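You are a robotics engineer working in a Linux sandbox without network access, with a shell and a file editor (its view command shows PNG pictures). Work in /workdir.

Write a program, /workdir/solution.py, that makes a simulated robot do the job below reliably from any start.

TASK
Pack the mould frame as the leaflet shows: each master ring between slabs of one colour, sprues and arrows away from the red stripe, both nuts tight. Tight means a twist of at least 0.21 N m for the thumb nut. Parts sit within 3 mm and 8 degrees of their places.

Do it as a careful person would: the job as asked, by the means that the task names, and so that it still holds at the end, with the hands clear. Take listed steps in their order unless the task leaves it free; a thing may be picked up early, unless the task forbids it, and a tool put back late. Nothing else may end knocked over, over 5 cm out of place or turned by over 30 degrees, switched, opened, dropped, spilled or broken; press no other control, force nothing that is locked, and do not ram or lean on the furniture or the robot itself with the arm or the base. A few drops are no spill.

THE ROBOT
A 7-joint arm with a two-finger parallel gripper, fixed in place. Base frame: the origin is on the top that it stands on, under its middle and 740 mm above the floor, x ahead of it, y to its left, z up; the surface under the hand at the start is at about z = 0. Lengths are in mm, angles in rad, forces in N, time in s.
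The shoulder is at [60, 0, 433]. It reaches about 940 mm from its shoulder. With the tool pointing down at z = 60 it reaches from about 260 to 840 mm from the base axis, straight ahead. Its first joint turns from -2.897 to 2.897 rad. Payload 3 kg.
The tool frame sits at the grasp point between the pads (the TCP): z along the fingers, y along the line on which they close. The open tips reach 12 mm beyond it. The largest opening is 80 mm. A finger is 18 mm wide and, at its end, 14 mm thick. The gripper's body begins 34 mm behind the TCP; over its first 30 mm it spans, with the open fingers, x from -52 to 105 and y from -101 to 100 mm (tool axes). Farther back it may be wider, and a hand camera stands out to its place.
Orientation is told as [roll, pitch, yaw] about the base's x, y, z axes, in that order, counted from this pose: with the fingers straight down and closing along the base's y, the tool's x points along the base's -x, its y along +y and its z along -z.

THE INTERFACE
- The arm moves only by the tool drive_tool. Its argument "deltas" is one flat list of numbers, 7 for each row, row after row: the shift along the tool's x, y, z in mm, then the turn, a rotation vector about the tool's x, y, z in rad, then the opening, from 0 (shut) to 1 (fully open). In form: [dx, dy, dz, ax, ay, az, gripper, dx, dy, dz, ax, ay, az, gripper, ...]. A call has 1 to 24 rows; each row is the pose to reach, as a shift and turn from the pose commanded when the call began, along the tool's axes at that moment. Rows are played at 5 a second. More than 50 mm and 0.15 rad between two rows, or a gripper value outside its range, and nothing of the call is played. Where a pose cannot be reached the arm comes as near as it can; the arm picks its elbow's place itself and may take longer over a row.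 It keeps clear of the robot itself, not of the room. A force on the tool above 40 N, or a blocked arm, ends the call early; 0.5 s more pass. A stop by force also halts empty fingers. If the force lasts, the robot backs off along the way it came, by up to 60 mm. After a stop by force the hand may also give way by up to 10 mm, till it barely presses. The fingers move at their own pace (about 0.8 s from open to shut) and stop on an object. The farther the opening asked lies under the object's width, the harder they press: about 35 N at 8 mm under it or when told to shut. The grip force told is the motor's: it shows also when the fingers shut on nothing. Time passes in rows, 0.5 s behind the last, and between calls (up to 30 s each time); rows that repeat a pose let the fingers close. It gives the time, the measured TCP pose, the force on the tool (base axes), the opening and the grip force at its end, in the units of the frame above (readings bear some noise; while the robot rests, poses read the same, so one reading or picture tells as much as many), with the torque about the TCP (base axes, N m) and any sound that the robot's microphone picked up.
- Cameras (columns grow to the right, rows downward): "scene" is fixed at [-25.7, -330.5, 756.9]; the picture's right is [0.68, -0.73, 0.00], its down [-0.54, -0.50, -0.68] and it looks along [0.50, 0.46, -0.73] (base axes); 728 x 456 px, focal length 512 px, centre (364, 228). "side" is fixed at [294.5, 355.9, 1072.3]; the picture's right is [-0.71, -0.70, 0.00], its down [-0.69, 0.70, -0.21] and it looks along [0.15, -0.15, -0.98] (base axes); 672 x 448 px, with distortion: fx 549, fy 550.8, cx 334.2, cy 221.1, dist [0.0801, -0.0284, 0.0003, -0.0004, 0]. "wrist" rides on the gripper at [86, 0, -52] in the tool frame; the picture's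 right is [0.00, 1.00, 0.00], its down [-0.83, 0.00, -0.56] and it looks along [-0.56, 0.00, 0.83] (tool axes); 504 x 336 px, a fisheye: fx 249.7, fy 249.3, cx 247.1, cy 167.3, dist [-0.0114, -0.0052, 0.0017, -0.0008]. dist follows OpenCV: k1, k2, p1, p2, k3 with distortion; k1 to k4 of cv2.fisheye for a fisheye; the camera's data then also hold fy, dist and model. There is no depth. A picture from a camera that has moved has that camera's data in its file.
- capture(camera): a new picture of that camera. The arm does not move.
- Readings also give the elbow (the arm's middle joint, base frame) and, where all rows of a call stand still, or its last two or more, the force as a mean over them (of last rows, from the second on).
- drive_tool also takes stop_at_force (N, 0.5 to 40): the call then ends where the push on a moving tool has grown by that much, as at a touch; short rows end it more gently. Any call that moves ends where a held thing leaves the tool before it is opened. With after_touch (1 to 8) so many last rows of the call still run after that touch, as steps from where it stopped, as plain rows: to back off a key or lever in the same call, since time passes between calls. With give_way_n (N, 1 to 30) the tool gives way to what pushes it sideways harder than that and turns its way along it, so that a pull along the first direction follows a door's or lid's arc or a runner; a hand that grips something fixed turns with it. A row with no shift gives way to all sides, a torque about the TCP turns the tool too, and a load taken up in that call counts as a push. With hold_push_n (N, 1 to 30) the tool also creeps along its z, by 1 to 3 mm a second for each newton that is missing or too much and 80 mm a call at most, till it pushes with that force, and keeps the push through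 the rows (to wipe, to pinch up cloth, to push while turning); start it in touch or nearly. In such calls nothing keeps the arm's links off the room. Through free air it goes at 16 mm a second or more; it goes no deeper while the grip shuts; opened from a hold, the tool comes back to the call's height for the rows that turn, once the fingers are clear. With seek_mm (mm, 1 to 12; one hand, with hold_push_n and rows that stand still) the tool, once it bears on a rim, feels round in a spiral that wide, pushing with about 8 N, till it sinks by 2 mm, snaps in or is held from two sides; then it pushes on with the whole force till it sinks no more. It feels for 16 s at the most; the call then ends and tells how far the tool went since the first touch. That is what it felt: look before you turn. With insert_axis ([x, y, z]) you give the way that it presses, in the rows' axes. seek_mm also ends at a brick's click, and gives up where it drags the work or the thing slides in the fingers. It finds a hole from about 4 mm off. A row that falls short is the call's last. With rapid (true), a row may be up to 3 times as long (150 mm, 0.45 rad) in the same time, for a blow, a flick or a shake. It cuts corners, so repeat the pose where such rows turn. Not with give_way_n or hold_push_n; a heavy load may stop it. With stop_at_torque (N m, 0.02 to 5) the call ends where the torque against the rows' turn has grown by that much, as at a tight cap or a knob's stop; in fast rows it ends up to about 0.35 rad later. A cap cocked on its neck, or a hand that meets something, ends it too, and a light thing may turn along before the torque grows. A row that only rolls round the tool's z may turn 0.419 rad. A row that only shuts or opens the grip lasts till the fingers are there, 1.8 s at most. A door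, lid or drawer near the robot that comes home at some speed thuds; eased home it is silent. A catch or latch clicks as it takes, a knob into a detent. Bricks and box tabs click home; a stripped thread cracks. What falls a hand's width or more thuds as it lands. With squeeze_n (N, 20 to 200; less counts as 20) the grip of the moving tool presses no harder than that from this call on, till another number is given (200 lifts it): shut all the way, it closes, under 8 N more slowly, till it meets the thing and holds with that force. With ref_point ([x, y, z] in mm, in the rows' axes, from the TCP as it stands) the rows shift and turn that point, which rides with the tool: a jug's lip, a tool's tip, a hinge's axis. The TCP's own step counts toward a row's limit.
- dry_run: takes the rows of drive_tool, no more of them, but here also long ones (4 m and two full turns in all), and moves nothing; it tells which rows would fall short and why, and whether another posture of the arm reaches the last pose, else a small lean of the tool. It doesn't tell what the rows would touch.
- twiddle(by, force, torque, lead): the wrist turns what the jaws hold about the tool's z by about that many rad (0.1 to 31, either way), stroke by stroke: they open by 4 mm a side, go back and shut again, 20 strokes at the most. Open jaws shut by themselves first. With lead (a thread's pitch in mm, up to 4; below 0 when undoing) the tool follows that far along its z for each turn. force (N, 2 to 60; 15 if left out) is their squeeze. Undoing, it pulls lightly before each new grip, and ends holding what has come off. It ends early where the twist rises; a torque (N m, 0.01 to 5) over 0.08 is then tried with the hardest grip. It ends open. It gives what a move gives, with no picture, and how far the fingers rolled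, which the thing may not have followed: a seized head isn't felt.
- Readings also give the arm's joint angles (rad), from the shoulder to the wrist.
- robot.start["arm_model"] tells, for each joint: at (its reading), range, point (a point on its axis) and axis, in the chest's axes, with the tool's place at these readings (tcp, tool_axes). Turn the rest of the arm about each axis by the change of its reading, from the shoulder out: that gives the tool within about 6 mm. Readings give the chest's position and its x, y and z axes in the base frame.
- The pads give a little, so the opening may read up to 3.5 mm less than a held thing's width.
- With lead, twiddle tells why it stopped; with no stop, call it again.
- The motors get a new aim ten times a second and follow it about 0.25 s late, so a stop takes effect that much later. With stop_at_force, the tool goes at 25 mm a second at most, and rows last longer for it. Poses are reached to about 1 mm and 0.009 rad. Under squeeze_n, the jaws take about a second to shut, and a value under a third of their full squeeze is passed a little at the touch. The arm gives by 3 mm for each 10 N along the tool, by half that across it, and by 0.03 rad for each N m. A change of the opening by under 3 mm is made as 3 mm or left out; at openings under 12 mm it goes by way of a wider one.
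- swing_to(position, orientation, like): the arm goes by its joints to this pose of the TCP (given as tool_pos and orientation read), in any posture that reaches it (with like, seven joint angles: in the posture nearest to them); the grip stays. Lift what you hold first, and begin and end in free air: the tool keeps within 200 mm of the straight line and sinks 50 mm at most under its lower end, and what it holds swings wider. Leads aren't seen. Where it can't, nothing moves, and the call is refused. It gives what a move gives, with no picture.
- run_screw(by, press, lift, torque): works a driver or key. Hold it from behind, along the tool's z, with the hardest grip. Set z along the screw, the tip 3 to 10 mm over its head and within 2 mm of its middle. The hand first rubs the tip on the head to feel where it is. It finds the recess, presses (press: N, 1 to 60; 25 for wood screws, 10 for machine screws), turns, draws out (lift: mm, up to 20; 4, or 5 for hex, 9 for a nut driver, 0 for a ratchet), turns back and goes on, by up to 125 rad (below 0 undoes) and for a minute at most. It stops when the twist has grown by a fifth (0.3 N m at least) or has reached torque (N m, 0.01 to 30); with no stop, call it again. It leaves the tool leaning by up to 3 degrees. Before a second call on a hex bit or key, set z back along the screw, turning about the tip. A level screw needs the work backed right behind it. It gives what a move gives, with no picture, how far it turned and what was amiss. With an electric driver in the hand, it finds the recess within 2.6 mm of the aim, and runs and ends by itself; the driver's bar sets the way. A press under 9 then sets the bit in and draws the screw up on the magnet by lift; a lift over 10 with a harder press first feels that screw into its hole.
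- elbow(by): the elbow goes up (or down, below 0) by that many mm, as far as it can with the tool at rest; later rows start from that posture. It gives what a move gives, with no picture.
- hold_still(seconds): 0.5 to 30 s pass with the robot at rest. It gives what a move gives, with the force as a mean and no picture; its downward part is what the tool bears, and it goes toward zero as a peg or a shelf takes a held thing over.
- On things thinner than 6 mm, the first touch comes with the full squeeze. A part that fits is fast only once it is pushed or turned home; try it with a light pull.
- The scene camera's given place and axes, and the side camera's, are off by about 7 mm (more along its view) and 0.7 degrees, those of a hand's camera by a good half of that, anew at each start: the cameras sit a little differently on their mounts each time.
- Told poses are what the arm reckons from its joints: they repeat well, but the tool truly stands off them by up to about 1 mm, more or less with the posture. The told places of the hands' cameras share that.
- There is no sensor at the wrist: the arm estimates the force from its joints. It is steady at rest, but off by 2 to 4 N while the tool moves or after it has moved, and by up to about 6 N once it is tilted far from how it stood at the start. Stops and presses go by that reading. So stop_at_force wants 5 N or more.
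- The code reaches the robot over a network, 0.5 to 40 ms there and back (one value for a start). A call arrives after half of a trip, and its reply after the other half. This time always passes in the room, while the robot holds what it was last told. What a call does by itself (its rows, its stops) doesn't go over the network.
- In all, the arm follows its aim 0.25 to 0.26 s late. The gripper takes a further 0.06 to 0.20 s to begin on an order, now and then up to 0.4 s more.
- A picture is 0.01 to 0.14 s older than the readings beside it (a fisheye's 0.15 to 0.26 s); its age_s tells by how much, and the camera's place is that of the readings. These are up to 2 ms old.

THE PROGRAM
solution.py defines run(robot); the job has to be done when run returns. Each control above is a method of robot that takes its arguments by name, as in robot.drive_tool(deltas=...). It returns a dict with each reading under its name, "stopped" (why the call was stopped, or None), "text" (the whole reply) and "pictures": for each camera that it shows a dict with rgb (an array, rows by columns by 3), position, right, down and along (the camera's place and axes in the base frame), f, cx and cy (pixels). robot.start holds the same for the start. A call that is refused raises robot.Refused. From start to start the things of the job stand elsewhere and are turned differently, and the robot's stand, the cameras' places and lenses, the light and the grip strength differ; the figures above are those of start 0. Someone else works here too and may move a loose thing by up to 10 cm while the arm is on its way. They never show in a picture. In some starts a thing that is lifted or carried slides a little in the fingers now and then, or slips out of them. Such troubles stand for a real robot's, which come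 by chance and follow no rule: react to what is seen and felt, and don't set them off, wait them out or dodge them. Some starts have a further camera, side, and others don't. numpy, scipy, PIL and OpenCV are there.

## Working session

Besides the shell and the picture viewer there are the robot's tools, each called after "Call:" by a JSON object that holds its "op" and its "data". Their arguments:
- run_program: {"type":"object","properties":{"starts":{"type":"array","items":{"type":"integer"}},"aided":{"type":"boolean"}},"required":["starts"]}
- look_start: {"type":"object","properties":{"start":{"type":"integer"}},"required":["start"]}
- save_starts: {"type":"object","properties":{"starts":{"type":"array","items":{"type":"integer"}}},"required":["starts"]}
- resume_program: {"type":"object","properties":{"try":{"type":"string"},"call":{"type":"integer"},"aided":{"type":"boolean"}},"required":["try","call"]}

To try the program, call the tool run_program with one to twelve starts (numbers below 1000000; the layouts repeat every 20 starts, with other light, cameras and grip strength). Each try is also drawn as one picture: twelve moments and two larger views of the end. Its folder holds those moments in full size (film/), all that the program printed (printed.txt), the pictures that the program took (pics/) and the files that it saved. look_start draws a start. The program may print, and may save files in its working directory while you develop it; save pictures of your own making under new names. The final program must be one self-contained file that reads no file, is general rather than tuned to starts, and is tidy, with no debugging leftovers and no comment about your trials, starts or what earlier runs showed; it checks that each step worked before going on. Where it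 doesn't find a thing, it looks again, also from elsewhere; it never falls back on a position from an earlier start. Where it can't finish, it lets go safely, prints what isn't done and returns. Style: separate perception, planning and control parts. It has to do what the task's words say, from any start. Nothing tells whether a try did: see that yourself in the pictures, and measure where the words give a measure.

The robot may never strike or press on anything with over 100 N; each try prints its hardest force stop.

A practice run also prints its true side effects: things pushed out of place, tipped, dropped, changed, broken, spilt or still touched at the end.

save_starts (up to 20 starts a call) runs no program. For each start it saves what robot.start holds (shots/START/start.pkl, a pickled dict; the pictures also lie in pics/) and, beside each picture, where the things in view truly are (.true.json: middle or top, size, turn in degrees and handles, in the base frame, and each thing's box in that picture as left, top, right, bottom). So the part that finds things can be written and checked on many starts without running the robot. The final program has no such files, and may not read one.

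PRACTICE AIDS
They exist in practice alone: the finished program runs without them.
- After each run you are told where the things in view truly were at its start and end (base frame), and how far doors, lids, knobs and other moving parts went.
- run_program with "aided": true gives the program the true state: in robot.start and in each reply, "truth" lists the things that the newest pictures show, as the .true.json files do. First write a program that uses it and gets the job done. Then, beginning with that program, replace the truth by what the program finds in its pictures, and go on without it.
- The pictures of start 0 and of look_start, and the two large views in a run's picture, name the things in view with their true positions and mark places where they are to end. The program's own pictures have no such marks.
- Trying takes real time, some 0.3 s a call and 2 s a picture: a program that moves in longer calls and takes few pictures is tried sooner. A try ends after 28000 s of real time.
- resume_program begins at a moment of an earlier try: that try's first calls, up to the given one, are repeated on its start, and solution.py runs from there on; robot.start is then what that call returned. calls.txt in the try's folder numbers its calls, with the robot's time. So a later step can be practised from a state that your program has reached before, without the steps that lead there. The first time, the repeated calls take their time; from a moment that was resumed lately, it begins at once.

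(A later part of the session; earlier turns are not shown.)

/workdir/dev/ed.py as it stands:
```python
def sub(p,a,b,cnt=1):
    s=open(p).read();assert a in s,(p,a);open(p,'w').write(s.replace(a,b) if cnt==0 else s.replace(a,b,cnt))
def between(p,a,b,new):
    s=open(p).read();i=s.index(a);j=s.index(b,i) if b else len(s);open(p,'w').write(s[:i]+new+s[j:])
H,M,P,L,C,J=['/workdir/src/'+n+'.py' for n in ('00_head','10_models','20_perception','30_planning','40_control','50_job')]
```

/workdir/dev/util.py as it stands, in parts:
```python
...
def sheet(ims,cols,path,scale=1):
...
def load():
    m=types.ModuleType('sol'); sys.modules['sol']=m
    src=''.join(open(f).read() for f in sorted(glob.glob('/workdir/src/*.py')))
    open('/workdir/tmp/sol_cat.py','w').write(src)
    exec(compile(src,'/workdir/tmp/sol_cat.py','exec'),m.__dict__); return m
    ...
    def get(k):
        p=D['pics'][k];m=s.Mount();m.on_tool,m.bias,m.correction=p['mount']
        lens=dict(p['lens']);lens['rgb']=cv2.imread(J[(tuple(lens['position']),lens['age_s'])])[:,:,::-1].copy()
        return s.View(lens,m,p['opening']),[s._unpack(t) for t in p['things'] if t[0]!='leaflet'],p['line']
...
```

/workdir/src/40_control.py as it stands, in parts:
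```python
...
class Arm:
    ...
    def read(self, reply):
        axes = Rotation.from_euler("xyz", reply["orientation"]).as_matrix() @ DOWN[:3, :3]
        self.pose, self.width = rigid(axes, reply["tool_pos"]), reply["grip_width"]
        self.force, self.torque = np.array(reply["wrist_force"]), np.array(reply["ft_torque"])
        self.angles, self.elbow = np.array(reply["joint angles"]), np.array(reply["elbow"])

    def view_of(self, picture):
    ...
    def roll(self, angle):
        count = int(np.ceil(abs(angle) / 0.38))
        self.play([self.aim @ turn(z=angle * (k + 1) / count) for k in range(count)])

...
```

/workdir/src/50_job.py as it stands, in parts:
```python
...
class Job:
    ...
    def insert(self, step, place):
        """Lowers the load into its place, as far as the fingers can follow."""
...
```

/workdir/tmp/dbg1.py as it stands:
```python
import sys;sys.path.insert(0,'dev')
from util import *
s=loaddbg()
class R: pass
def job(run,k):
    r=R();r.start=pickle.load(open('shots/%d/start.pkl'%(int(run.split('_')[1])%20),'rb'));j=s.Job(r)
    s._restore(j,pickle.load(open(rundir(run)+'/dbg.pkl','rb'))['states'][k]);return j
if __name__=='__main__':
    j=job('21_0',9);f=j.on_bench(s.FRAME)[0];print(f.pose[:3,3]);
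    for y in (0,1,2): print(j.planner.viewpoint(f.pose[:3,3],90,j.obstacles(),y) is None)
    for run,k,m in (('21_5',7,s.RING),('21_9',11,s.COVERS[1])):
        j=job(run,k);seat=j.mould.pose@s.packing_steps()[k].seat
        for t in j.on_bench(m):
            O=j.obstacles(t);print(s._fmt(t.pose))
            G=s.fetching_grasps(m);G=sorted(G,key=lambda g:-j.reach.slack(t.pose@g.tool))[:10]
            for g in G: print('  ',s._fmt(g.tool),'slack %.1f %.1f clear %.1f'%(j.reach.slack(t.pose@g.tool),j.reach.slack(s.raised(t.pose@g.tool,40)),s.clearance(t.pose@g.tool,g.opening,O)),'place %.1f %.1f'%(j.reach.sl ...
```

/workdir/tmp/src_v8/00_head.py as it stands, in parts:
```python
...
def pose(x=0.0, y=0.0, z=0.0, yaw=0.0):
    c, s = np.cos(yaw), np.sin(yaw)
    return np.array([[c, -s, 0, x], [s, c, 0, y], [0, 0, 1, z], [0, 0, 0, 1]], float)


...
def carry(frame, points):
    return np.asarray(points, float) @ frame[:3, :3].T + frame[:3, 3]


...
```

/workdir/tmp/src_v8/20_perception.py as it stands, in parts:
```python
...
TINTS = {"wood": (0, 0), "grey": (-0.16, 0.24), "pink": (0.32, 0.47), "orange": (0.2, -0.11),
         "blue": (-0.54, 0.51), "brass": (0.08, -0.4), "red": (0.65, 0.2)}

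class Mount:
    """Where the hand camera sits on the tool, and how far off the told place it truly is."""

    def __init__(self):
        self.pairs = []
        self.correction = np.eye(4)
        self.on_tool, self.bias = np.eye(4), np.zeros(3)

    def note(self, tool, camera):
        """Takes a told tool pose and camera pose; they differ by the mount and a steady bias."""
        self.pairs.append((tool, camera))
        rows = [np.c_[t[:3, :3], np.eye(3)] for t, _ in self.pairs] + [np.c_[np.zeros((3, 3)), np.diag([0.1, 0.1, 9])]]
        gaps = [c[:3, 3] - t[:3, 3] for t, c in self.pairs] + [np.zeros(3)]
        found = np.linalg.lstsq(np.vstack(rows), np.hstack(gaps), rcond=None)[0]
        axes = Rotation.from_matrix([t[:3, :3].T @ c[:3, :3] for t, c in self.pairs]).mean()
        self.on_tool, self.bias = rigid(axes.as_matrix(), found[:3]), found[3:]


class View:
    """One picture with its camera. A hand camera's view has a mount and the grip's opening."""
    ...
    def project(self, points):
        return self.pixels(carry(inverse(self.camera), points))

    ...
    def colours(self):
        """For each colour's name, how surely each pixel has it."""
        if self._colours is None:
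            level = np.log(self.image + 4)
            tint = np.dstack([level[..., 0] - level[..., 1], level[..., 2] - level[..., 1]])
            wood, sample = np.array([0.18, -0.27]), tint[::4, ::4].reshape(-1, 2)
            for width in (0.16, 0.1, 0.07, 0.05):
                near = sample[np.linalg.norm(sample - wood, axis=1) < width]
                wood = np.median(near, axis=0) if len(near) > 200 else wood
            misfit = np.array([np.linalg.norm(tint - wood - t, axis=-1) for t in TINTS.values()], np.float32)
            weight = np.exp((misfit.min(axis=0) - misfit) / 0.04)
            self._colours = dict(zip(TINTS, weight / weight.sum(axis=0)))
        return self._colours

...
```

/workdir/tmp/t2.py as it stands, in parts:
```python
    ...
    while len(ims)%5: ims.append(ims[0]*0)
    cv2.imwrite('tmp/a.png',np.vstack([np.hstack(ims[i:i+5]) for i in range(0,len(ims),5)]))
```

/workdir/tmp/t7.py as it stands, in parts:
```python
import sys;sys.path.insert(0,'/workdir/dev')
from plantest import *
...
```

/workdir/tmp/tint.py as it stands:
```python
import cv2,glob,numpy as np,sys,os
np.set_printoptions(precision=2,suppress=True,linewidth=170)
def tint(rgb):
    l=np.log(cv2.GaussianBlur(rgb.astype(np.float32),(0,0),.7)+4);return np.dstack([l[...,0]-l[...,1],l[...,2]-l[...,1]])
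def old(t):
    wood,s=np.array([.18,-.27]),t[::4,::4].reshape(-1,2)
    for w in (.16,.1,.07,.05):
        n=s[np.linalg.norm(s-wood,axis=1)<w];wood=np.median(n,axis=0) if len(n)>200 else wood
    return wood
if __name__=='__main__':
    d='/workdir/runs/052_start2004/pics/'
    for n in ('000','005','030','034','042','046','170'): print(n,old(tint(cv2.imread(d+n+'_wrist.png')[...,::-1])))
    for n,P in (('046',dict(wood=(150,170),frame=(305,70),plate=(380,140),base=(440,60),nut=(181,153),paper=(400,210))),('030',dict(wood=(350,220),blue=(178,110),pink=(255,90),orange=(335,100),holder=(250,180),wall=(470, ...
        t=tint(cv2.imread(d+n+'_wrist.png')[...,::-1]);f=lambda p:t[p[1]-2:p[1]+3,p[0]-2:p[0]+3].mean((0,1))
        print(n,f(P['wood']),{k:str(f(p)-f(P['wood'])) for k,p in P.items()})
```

Call:
{"op": "save_starts", "data": {"starts": [3080,3081,3082,3083,3084,3085,3086,3087,3088,3089,3090,3091,3092,3093,3094,3095,3096,3097,3098,3099]}}

```text
shots/3080: start.pkl, pics/000_scene.true.json, pics/000_wrist.true.json, pics/000_side.true.json
shots/3081: start.pkl, pics/000_scene.true.json, pics/000_wrist.true.json, pics/000_side.true.json
shots/3082: start.pkl, pics/000_scene.true.json, pics/000_wrist.true.json, pics/000_side.true.json
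shots/3083: start.pkl, pics/000_scene.true.json, pics/000_wrist.true.json, pics/000_side.true.json
shots/3084: start.pkl, pics/000_scene.true.json, pics/000_wrist.true.json, pics/000_side.true.json
shots/3085: start.pkl, pics/000_scene.true.json, pics/000_wrist.true.json, pics/000_side.true.json
shots/3086: start.pkl, pics/000_scene.true.json, pics/000_wrist.true.json, pics/000_side.true.json
shots/3087: start.pkl, pics/000_scene.true.json, pics/000_wrist.true.json, pics/000_side.true.json
shots/3088: start.pkl, pics/000_scene.true.json, pics/000_wrist.true.json, pics/000_side.true.json
shots/3089: start.pkl, pics/000_scene.true.json, pics/000_wrist.true.json, pics/000_side.true.json
shots/3090: start.pkl, pics/000_scene.true.json, pics/000_wrist.true.json, pics/000_side.true.json
shots/3091: start.pkl, pics/000_scene.true.json, pics/000_wrist.true.json, pics/000_side.true.json
shots/3092: start.pkl, pics/000_scene.true.json, pics/000_wrist.true.json, pics/000_side.true.json
shots/3093: start.pkl, pics/000_scene.true.json, pics/000_wrist.true.json, pics/000_side.true.json
shots/3094: start.pkl, pics/000_scene.true.json, pics/000_wrist.true.json, pics/000_side.true.json
shots/3095: start.pkl, pics/000_scene.true.json, pics/000_wrist.true.json, pics/000_side.true.json
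shots/3096: start.pkl, pics/000_scene.true.json, pics/000_wrist.true.json, pics/000_side.true.json
shots/3097: start.pkl, pics/000_scene.true.json, pics/000_wrist.true.json, pics/000_side.true.json
shots/3098: start.pkl, pics/000_scene.true.json, pics/000_wrist.true.json, pics/000_side.true.json
shots/3099: start.pkl, pics/000_scene.true.json, pics/000_wrist.true.json, pics/000_side.true.json
```

```bash
cd /workdir; head -c 700 shots/3000/pics/000_wrist.true.json | tr -d ' \n'; echo; cat > tmp/tint2.py <<'E'
from dbg1 import *
from tint import tint,old
import json,os
def new(t,scales=(0.7,0.85,1,1.15,1.3)):
    sample=t[::3,::3].reshape(-1,2);sample=sample[np.abs(sample).sum(1)>1e-6]
    steps=np.arange(-1.2,1.21,0.02)
    H=cv2.GaussianBlur(np.float32(np.histogram2d(*sample.T,bins=[steps]*2)[0]),(0,0),1.5)
    G=np.max([np.roll(H,(round(8*k),round(-12*k)),(0,1)) for k in scales],axis=0)
    wood=steps[list(np.unravel_index((H*np.sqrt(G)).argmax(),H.shape))]+0.01
    for w in (.07,.05): wood=np.median(sample[np.linalg.norm(sample-wood,axis=1)<w],axis=0)
    return wood
if __name__=='__main__':
    rows={}
    for d in sorted(glob.glob('shots/*'),key=lambda d:int(d[6:])):
        st=pickle.load(open(d+'/start.pkl','rb'))
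        for n,p in st['pictures'].items():
            t=tint(p['rgb']);a,b=old(t),new(t)
            if np.abs(a-b).max()>.04: print(d,n,a,b)
            if n=='wrist':
                v=s.View(p);T=json.load(open(d+'/pics/000_wrist.true.json'));T=T['things'] if isinstance(T,dict) else T;r={'wood':b,'lum':np.median(p['rgb'][...,1]),'sat':(p['rgb'].max(-1)>250).mean()}
                for x in T:
                    key,pts={'pink':('pink',[(17,-22,6),(-17,-22,6),(17,22,6),(-17,22,6)]),'oran':('orange',[(17,-22,6),(-17,-22,6),(17,22,6),(-17,22,6)]),'blue':('blue',[(17,-22,6),(-17,-22,6),(17,22,6),(-17,22,6)]),'wind':('frame',[(96,15,6),(96,-15,6),(-96,15,6),(-96,-15,6)]),'pres':('plate',[(60,15,-8),(60,-15,-8),(-60,15,-8),(-60,-15,-8)]),'thum':('nut',[(9,0,8),(-9,0,8),(0,9,8),(0,-9,8)]),'fram':('base',[(50,15,-15),(50,-15,-15),(-50,15,-15),(-50,-15,-15)])}.get(x['name'][:4],(None,None))
                    if key:
                        q=v.project(s.carry(s.pose(*x['centre'],np.radians(x['yaw'])),pts)).round().astype(int)
                        if (q>5).all() and (q<[495,230]).all(): r.setdefault(key,[]).extend(t[q[:,1],q[:,0]]-b)
                rows[int(d[6:])]={k:(np.median(x,0) if isinstance(x,list) else x) for k,x in r.items()}
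    pickle.dump(rows,open('tmp/tints.pkl','wb'))
    for k in ('wood','lum','sat','pink','orange','blue','frame','plate','nut','base'):
        K=[n for n in rows if k in rows[n]]
        if not K: continue
        A=np.array([np.atleast_1d(rows[n][k]) for n in K]);print(k,len(A),'mean',A.mean(0),'sd',A.std(0),'min',A.min(0),[K[i] for i in A.argmin(0)],'max',A.max(0),[K[i] for i in A.argmax(0)])
E
python3 tmp/tint2.py
```

```text
{"time_s":0.0,"things":[{"name":"guidepin","centre":[744.0,278.0,23.0],"size":[8.0,8.0,38.0],"yaw":43.0,"tilt":0,"foot_top_z":[4.0,42.0],"box":[383,225,394,239]},{"name":"guidepin","centre":[700.0,237.0,23.0],"size":[8.0,8.0,38.0],"yaw":43.0,"tilt":0,"foot_top_z":[4.0,42.0],"box":[374,210,385,225]},{"name":"windowframe","centre":[235.0,15.0,6.0],"size":[222.0,86.0,12.0],"yaw":-135.0,"tilt":0,"foot_top_z":[0.0,12.0],"box":[175,-106,377,-5]},{"name":"windowframe","centre":[333.0,-85.0,6.0],"size":[222.0,86.0,12.0],"yaw":-129.0,"tilt":0,"foot_top_z":[0.0,12.0],"box":[59,-104,282,74]},{"name":"pinkru
shots/408 scene [ 0.18 -0.28] [ 0.05 -0.07]
shots/2004 wrist [ 0.26 -0.22] [ 0.38 -0.4 ]
shots/3049 side [ 0.1  -0.17] [ 0.23 -0.37]
shots/3050 scene [ 0.1  -0.13] [ 0.24 -0.32]
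shots/3056 scene [ 0.1  -0.16] [ 0.23 -0.36]
shots/3093 side [ 0.21 -0.15] [ 0.34 -0.35]
wood 144 mean [ 0.17 -0.28] sd [0.03 0.03] min [ 0.05 -0.4 ] [3027, 2004] max [ 0.38 -0.2 ] [2004, 3027]
lum 144 mean [120.19] sd [12.47] min [90.] [3083] max [167.] [388]
sat 144 mean [0.01] sd [0.01] min [0.] [0] max [0.11] [388]
pink 117 mean [0.28 0.45] sd [0.06 0.07] min [0.04 0.11] [2004, 388] max [0.43 0.53] [3086, 3002]
orange 111 mean [ 0.18 -0.09] sd [0.04 0.03] min [ 0.04 -0.23] [388, 3086] max [0.28 0.05] [3013, 448]
blue 108 mean [-0.51  0.51] sd [0.15 0.1 ] min [-0.7   0.06] [3036, 3034] max [-0.02  0.6 ] [3034, 3095]
frame 40 mean [-0.16  0.25] sd [0.01 0.01] min [-0.18  0.22] [408, 3028] max [-0.13  0.27] [388, 7]
plate 108 mean [-0.16  0.25] sd [0.01 0.01] min [-0.17  0.22] [308, 3093] max [-0.13  0.27] [3093, 448]
nut 123 mean [ 0.08 -0.42] sd [0.04 0.13] min [-0.18 -0.6 ] [3016, 10] max [0.18 0.28] [3043, 3016]
```

```bash
cd /workdir && cat > tmp/x.py <<'E'
from dbg1 import *
rows=pickle.load(open('tmp/tints.pkl','rb'));P={}
for n in rows:
    p=pickle.load(open(f'shots/{n}/start.pkl','rb'))['pictures']['wrist'];P[n]=p['rgb'];g=p['rgb'].astype(np.float32)[...,1]
    c=g[20:200,120:380];hp=c-cv2.GaussianBlur(c,(0,0),1.2);rows[n]['noise']=np.median(np.abs(hp))/np.median(c)*100
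    f=g[235:330,60:440];gm=lambda a:np.hypot(cv2.Sobel(a,5,1,0),cv2.Sobel(a,5,0,1))
    rows[n]['sharp']=np.percentile(gm(f),99)/np.percentile(gm(cv2.GaussianBlur(f,(0,0),2)),99)
    rows[n]['f']=p['f'];rows[n]['cast']=np.linalg.norm(rows[n]['wood']-[.17,-.28]);rows[n]['pad']=np.percentile(f,2)
show=[]
for k in ('lum','sat','noise','sharp','f','cast','pad'):
    o=sorted(rows,key=lambda n:rows[n][k]);print(k,[(n,round(float(rows[n][k]),2)) for n in o[:4]+[o[72]]+o[-4:]])
    show+={'lum':[o[0],o[-1]],'noise':o[-2:],'sharp':o[:2],'cast':o[-3:-1]}.get(k,[])
ims=[cv2.putText(P[n].copy(),str(n),(5,20),0,.6,(255,255,0)) for n in show]+[cv2.resize(pickle.load(open('shots/408/start.pkl','rb'))['pictures']['scene']['rgb'],(504,336))]
sheet(ims,3,'tmp/a.png')
E
python3 tmp/x.py
```

```text
lum [(3083, 90.0), (0, 96.0), (3007, 96.0), (3039, 96.0), (3021, 119.0), (115, 152.0), (1208, 152.0), (3081, 156.0), (388, 167.0)]
sat [(0, 0.0), (2, 0.0), (6, 0.0), (11, 0.0), (3096, 0.0), (3052, 0.04), (3081, 0.05), (2004, 0.09), (388, 0.11)]
noise [(3067, 0.57), (3090, 0.61), (1208, 0.61), (3081, 0.63), (408, 1.05), (3002, 1.78), (3077, 1.8), (3019, 1.96), (248, 2.11)]
sharp [(3083, 1.73), (3097, 1.74), (3016, 1.77), (3067, 1.79), (3071, 2.3), (8, 2.88), (128, 2.91), (348, 2.91), (368, 3.0)]
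f [(0, 249.7), (1, 249.7), (2, 249.7), (3, 249.7), (3028, 249.7), (3096, 249.7), (3097, 249.7), (3098, 249.7), (3099, 249.7)]
cast [(448, 0.0), (3060, 0.0), (3019, 0.0), (68, 0.0), (468, 0.03), (388, 0.09), (88, 0.12), (3027, 0.15), (2004, 0.24)]
pad [(3001, 14.0), (368, 16.0), (3002, 17.0), (3097, 17.98), (228, 25.0), (3056, 34.0), (3020, 35.0), (3027, 35.0), (3009, 36.0)]
```

View /workdir/tmp/a.png

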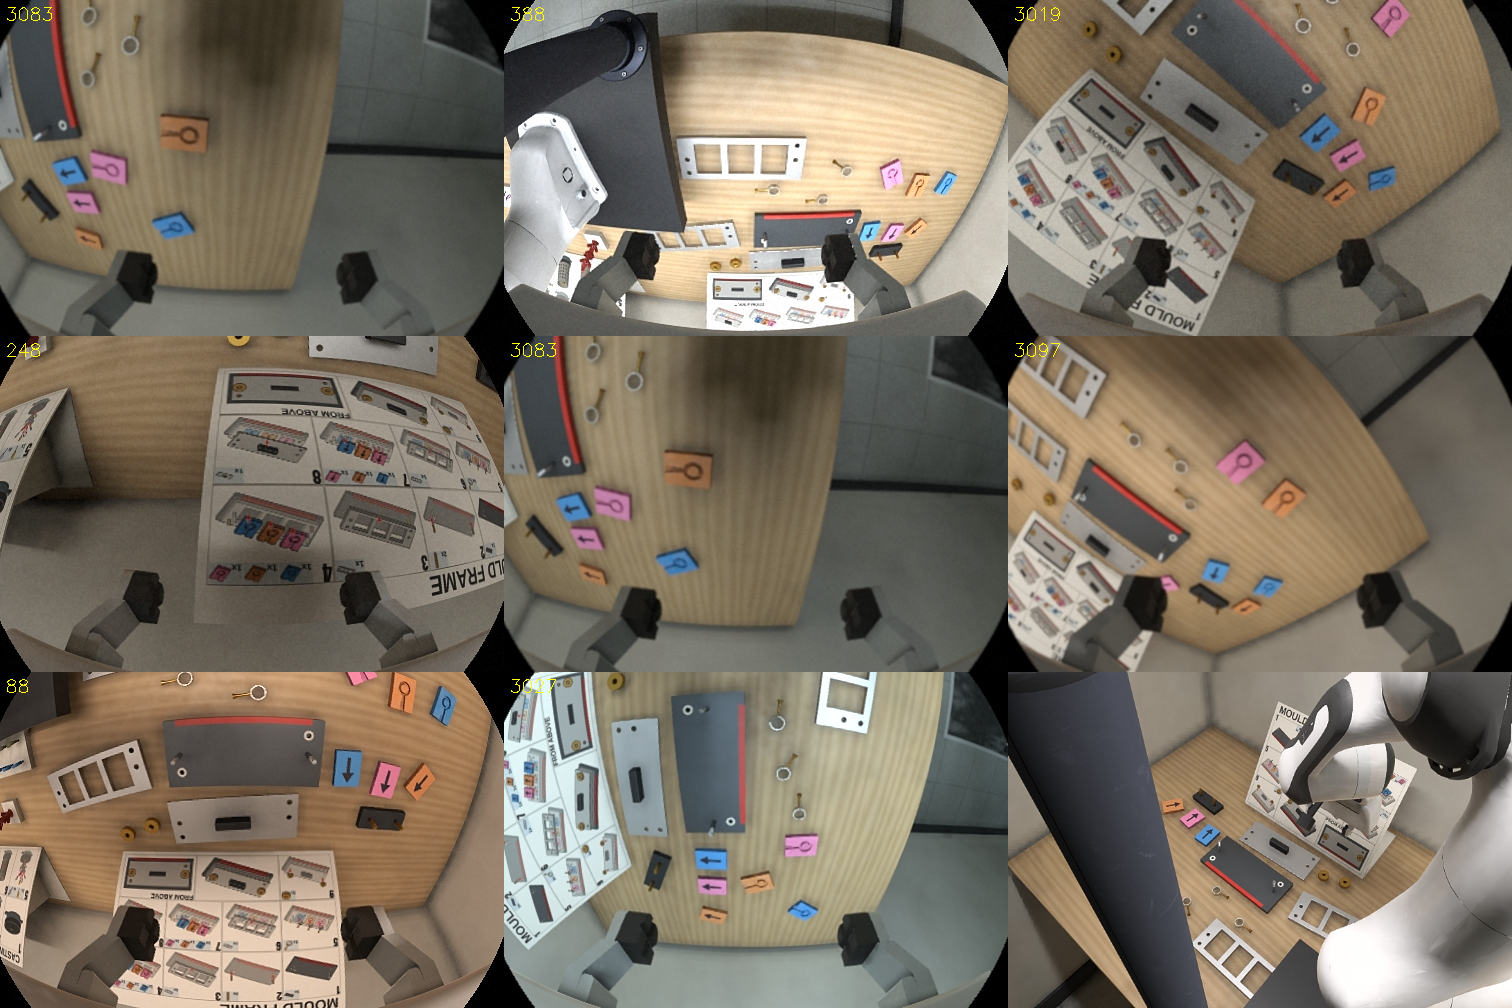

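```bash
cd /workdir && cat > tmp/x.py <<'E'
from dbg1 import *
from tint import tint,old
def new(t,sig,pw):
    sample=t[::3,::3].reshape(-1,2);sample=sample[np.abs(sample-t[0,0]).sum(1)>1e-6]
    steps=np.arange(-1.2,1.21,0.02)
    H=np.float32(np.histogram2d(*sample.T,bins=[steps]*2)[0])
    G=np.roll(cv2.GaussianBlur(H,(0,0),2),(8,-12),(0,1));H=cv2.GaussianBlur(H,(0,0),1.5)
    c=steps[:-1]+.01;prior=np.exp(-((c[:,None]-.18)**2+(c+.27)**2)/2/sig**2)
    wood=c[list(np.unravel_index((H*G**pw*prior).argmax(),H.shape))]
    for w in (.07,.05): wood=np.median(sample[np.linalg.norm(sample-wood,axis=1)<w],axis=0)
    return wood
opts=[(.15,.5),(.15,1),(.25,.5),(.25,1),(9,1)];bad={o:[] for o in opts};n=0;err=[]
for d in sorted(glob.glob('runs/052_*'))+['runs/049_start388','runs/049_start1208','runs/039_start108']:
    F=sorted(glob.glob(d+'/pics/*wrist.png'))[::2];T=[tint(cv2.imread(f)[...,::-1]) for f in F]
    ref=np.median([new(t,.25,1) for t in T],0)
    for f,t in zip(F,T):
        if '2004' not in d: err.append(np.abs(new(t,.25,1)-old(t)).max())
        for cast in ((0,0),(.2,-.22),(-.18,.2)) if '2004' not in d else [(0,0)]:
            n+=1
            for o in opts:
                if np.abs(new(t+np.float32(cast),*o)-cast-ref).max()>.09: bad[o].append((f[14:-10],cast))
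print(n,np.percentile(err,[50,90,99,100]));
for o in opts: print(o,len(bad[o]),bad[o][:5])
t=tint(pickle.load(open('shots/408/start.pkl','rb'))['pictures']['scene']['rgb']);print([new(t,*o) for o in opts])
E
time python3 tmp/x.py
```

```text
2073 [0.   0.   0.01 0.04]
(0.15, 0.5) 3 [('2000/pics/578', (0.2, -0.22)), ('2010/pics/490', (0.2, -0.22)), ('2010/pics/543', (0.2, -0.22))]
(0.15, 1) 1 [('2002/pics/450', (-0.18, 0.2))]
(0.25, 0.5) 0 []
(0.25, 1) 0 []
(9, 1) 0 []
[array([ 0.18, -0.28], dtype=float32), array([ 0.18, -0.28], dtype=float32), array([ 0.18, -0.28], dtype=float32), array([ 0.18, -0.28], dtype=float32), array([ 0.18, -0.28], dtype=float32)]
real	1m20.533s
user	1m19.597s
sys	0m0.556s
```

```bash
cd /workdir && python3 - <<'E'
import sys;sys.path.insert(0,'/workdir/dev')
from ed import *
between(P,'            wood, sample = np.array([0.18, -0.27])','            misfit = np.array([np.linalg','''            wood = wood_tint(tint[self.image.min(axis=-1) > 10][::7])
''')
sub(P,'''class Mount:
''','''def wood_tint(tints):
    """The tint of the bench's wood under any colour cast: it is frequent, and so is the grey that goes with it."""
    steps = np.arange(-1.2, 1.21, 0.02)
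    counts = cv2.GaussianBlur(np.histogram2d(*tints.T, bins=[steps] * 2)[0], (0, 0), 1.8)
    greys = np.roll(counts, np.round(np.divide(TINTS["grey"], -0.02)).astype(int), (0, 1))
    wood = steps[list(np.unravel_index((counts * greys).argmax(), counts.shape))] + 0.01
    for width in (0.07, 0.05):
        wood = np.median(tints[np.linalg.norm(tints - wood, axis=1) < width], axis=0)
    return wood


class Mount:
''')
sub(C,'''        self.force, self.torque = np.array(reply["wrist_force"]), np.array(reply["ft_torque"])
        self.angles, self.elbow = np.array(reply["joint angles"]), np.array(reply["elbow"])
''','''        self.torque, self.angles, self.elbow = (np.array(reply[key]) for key in ("ft_torque", "joint angles", "elbow"))
        self.force = np.array(reply["wrist_force"])  # DBG
''')
E
cat > tmp/x.py <<'E'
from dbg1 import *
from tint import tint,old
def new(rgb):
    return s.wood_tint(tint(rgb)[cv2.GaussianBlur(rgb.astype(np.float32),(0,0),.7).min(-1)>10][::7])
n=0
for d in sorted(glob.glob('runs/052_*')+glob.glob('runs/040_*'))+['runs/049_start388']:
    F=sorted(glob.glob(d+'/pics/*wrist.png'));W=np.array([new(cv2.imread(f)[...,::-1]) for f in F]);n+=len(F)
    e=np.abs(W-np.median(W,0)).max(1)
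    if e.max()>.06: print(d,[(F[i][-13:-10],W[i]) for i in np.flatnonzero(e>.06)])
print(n)
for d in glob.glob('shots/*'):
    for k,p in pickle.load(open(d+'/start.pkl','rb'))['pictures'].items():
        a,b=old(tint(p['rgb'])),new(p['rgb'])
        if np.abs(a-b).max()>.04: print(d,k,a,b)
E
python3 tmp/x.py; cat runs/052_start2003/calls.txt | grep -c .; grep -v "^[0-9]* [0-9.]* s [a-z_]*$" runs/052_start2003/calls.txt | head; ls runs/052_start2003/pics/*wrist.png | sed 's/.*pics.//; s/_wrist.png//' | tr '\n' ' '
```

```text
2528
shots/3093 side [ 0.21 -0.15] [ 0.34 -0.35]
shots/2004 wrist [ 0.26 -0.22] [ 0.38 -0.4 ]
shots/3049 side [ 0.1  -0.17] [ 0.23 -0.37]
shots/3056 scene [ 0.1  -0.16] [ 0.23 -0.36]
shots/3050 scene [ 0.1  -0.13] [ 0.24 -0.32]
952
000 005 009 012 017 020 024 030 034 038 042 046 050 053 057 072 075 079 082 087 1008 102 105 109 112 117 152 155 158 162 169 173 176 180 183 186 190 212 215 219 222 225 249 252 255 258 263 286 289 292 296 300 311 314 317 320 326 337 341 344 347 351 364 367 370 376 380 383 386 390 393 397 419 422 425 428 431 454 457 460 463 467 480 483 486 489 511 514 517 520 528 531 534 537 540 544 547 567 570 573 577 580 619 622 625 628 635 638 642 645 648 654 658 661 664 668 671 674 688 691 694 697 701 704 708 721 724 727 730 733 736 742 753 766 769 772 776 779 782 787 889 893 896 899 903 
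```

```bash
cd /workdir && wc -l src/*.py && diff <(cat tmp/src_v8/*.py) <(cat src/*.py) | head -150
```

```text
   105 src/00_head.py
   255 src/10_models.py
   587 src/20_perception.py
   441 src/30_planning.py
   173 src/40_control.py
   523 src/50_job.py
  2084 total
369a370,380
> def wood_tint(tints):
>     """The tint of the bench's wood under any colour cast: it is frequent, and so is the grey that goes with it."""
>     steps = np.arange(-1.2, 1.21, 0.02)
>     counts = cv2.GaussianBlur(np.histogram2d(*tints.T, bins=[steps] * 2)[0], (0, 0), 1.8)
>     greys = np.roll(counts, np.round(np.divide(TINTS["grey"], -0.02)).astype(int), (0, 1))
>     wood = steps[list(np.unravel_index((counts * greys).argmax(), counts.shape))] + 0.01
>     for width in (0.07, 0.05):
>         wood = np.median(tints[np.linalg.norm(tints - wood, axis=1) < width], axis=0)
>     return wood
> 
> 
457,460c468
<             wood, sample = np.array([0.18, -0.27]), tint[::4, ::4].reshape(-1, 2)
<             for width in (0.16, 0.1, 0.07, 0.05):
<                 near = sample[np.linalg.norm(sample - wood, axis=1) < width]
<                 wood = np.median(near, axis=0) if len(near) > 200 else wood
---
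>             wood = wood_tint(tint[self.image.min(axis=-1) > 10][::7])
1413,1414c1421,1422
<         self.force, self.torque = np.array(reply["wrist_force"]), np.array(reply["ft_torque"])
<         self.angles, self.elbow = np.array(reply["joint angles"]), np.array(reply["elbow"])
---
>         self.torque, self.angles, self.elbow = (np.array(reply[key]) for key in ("ft_torque", "joint angles", "elbow"))
>         self.force = np.array(reply["wrist_force"])  # DBG
```

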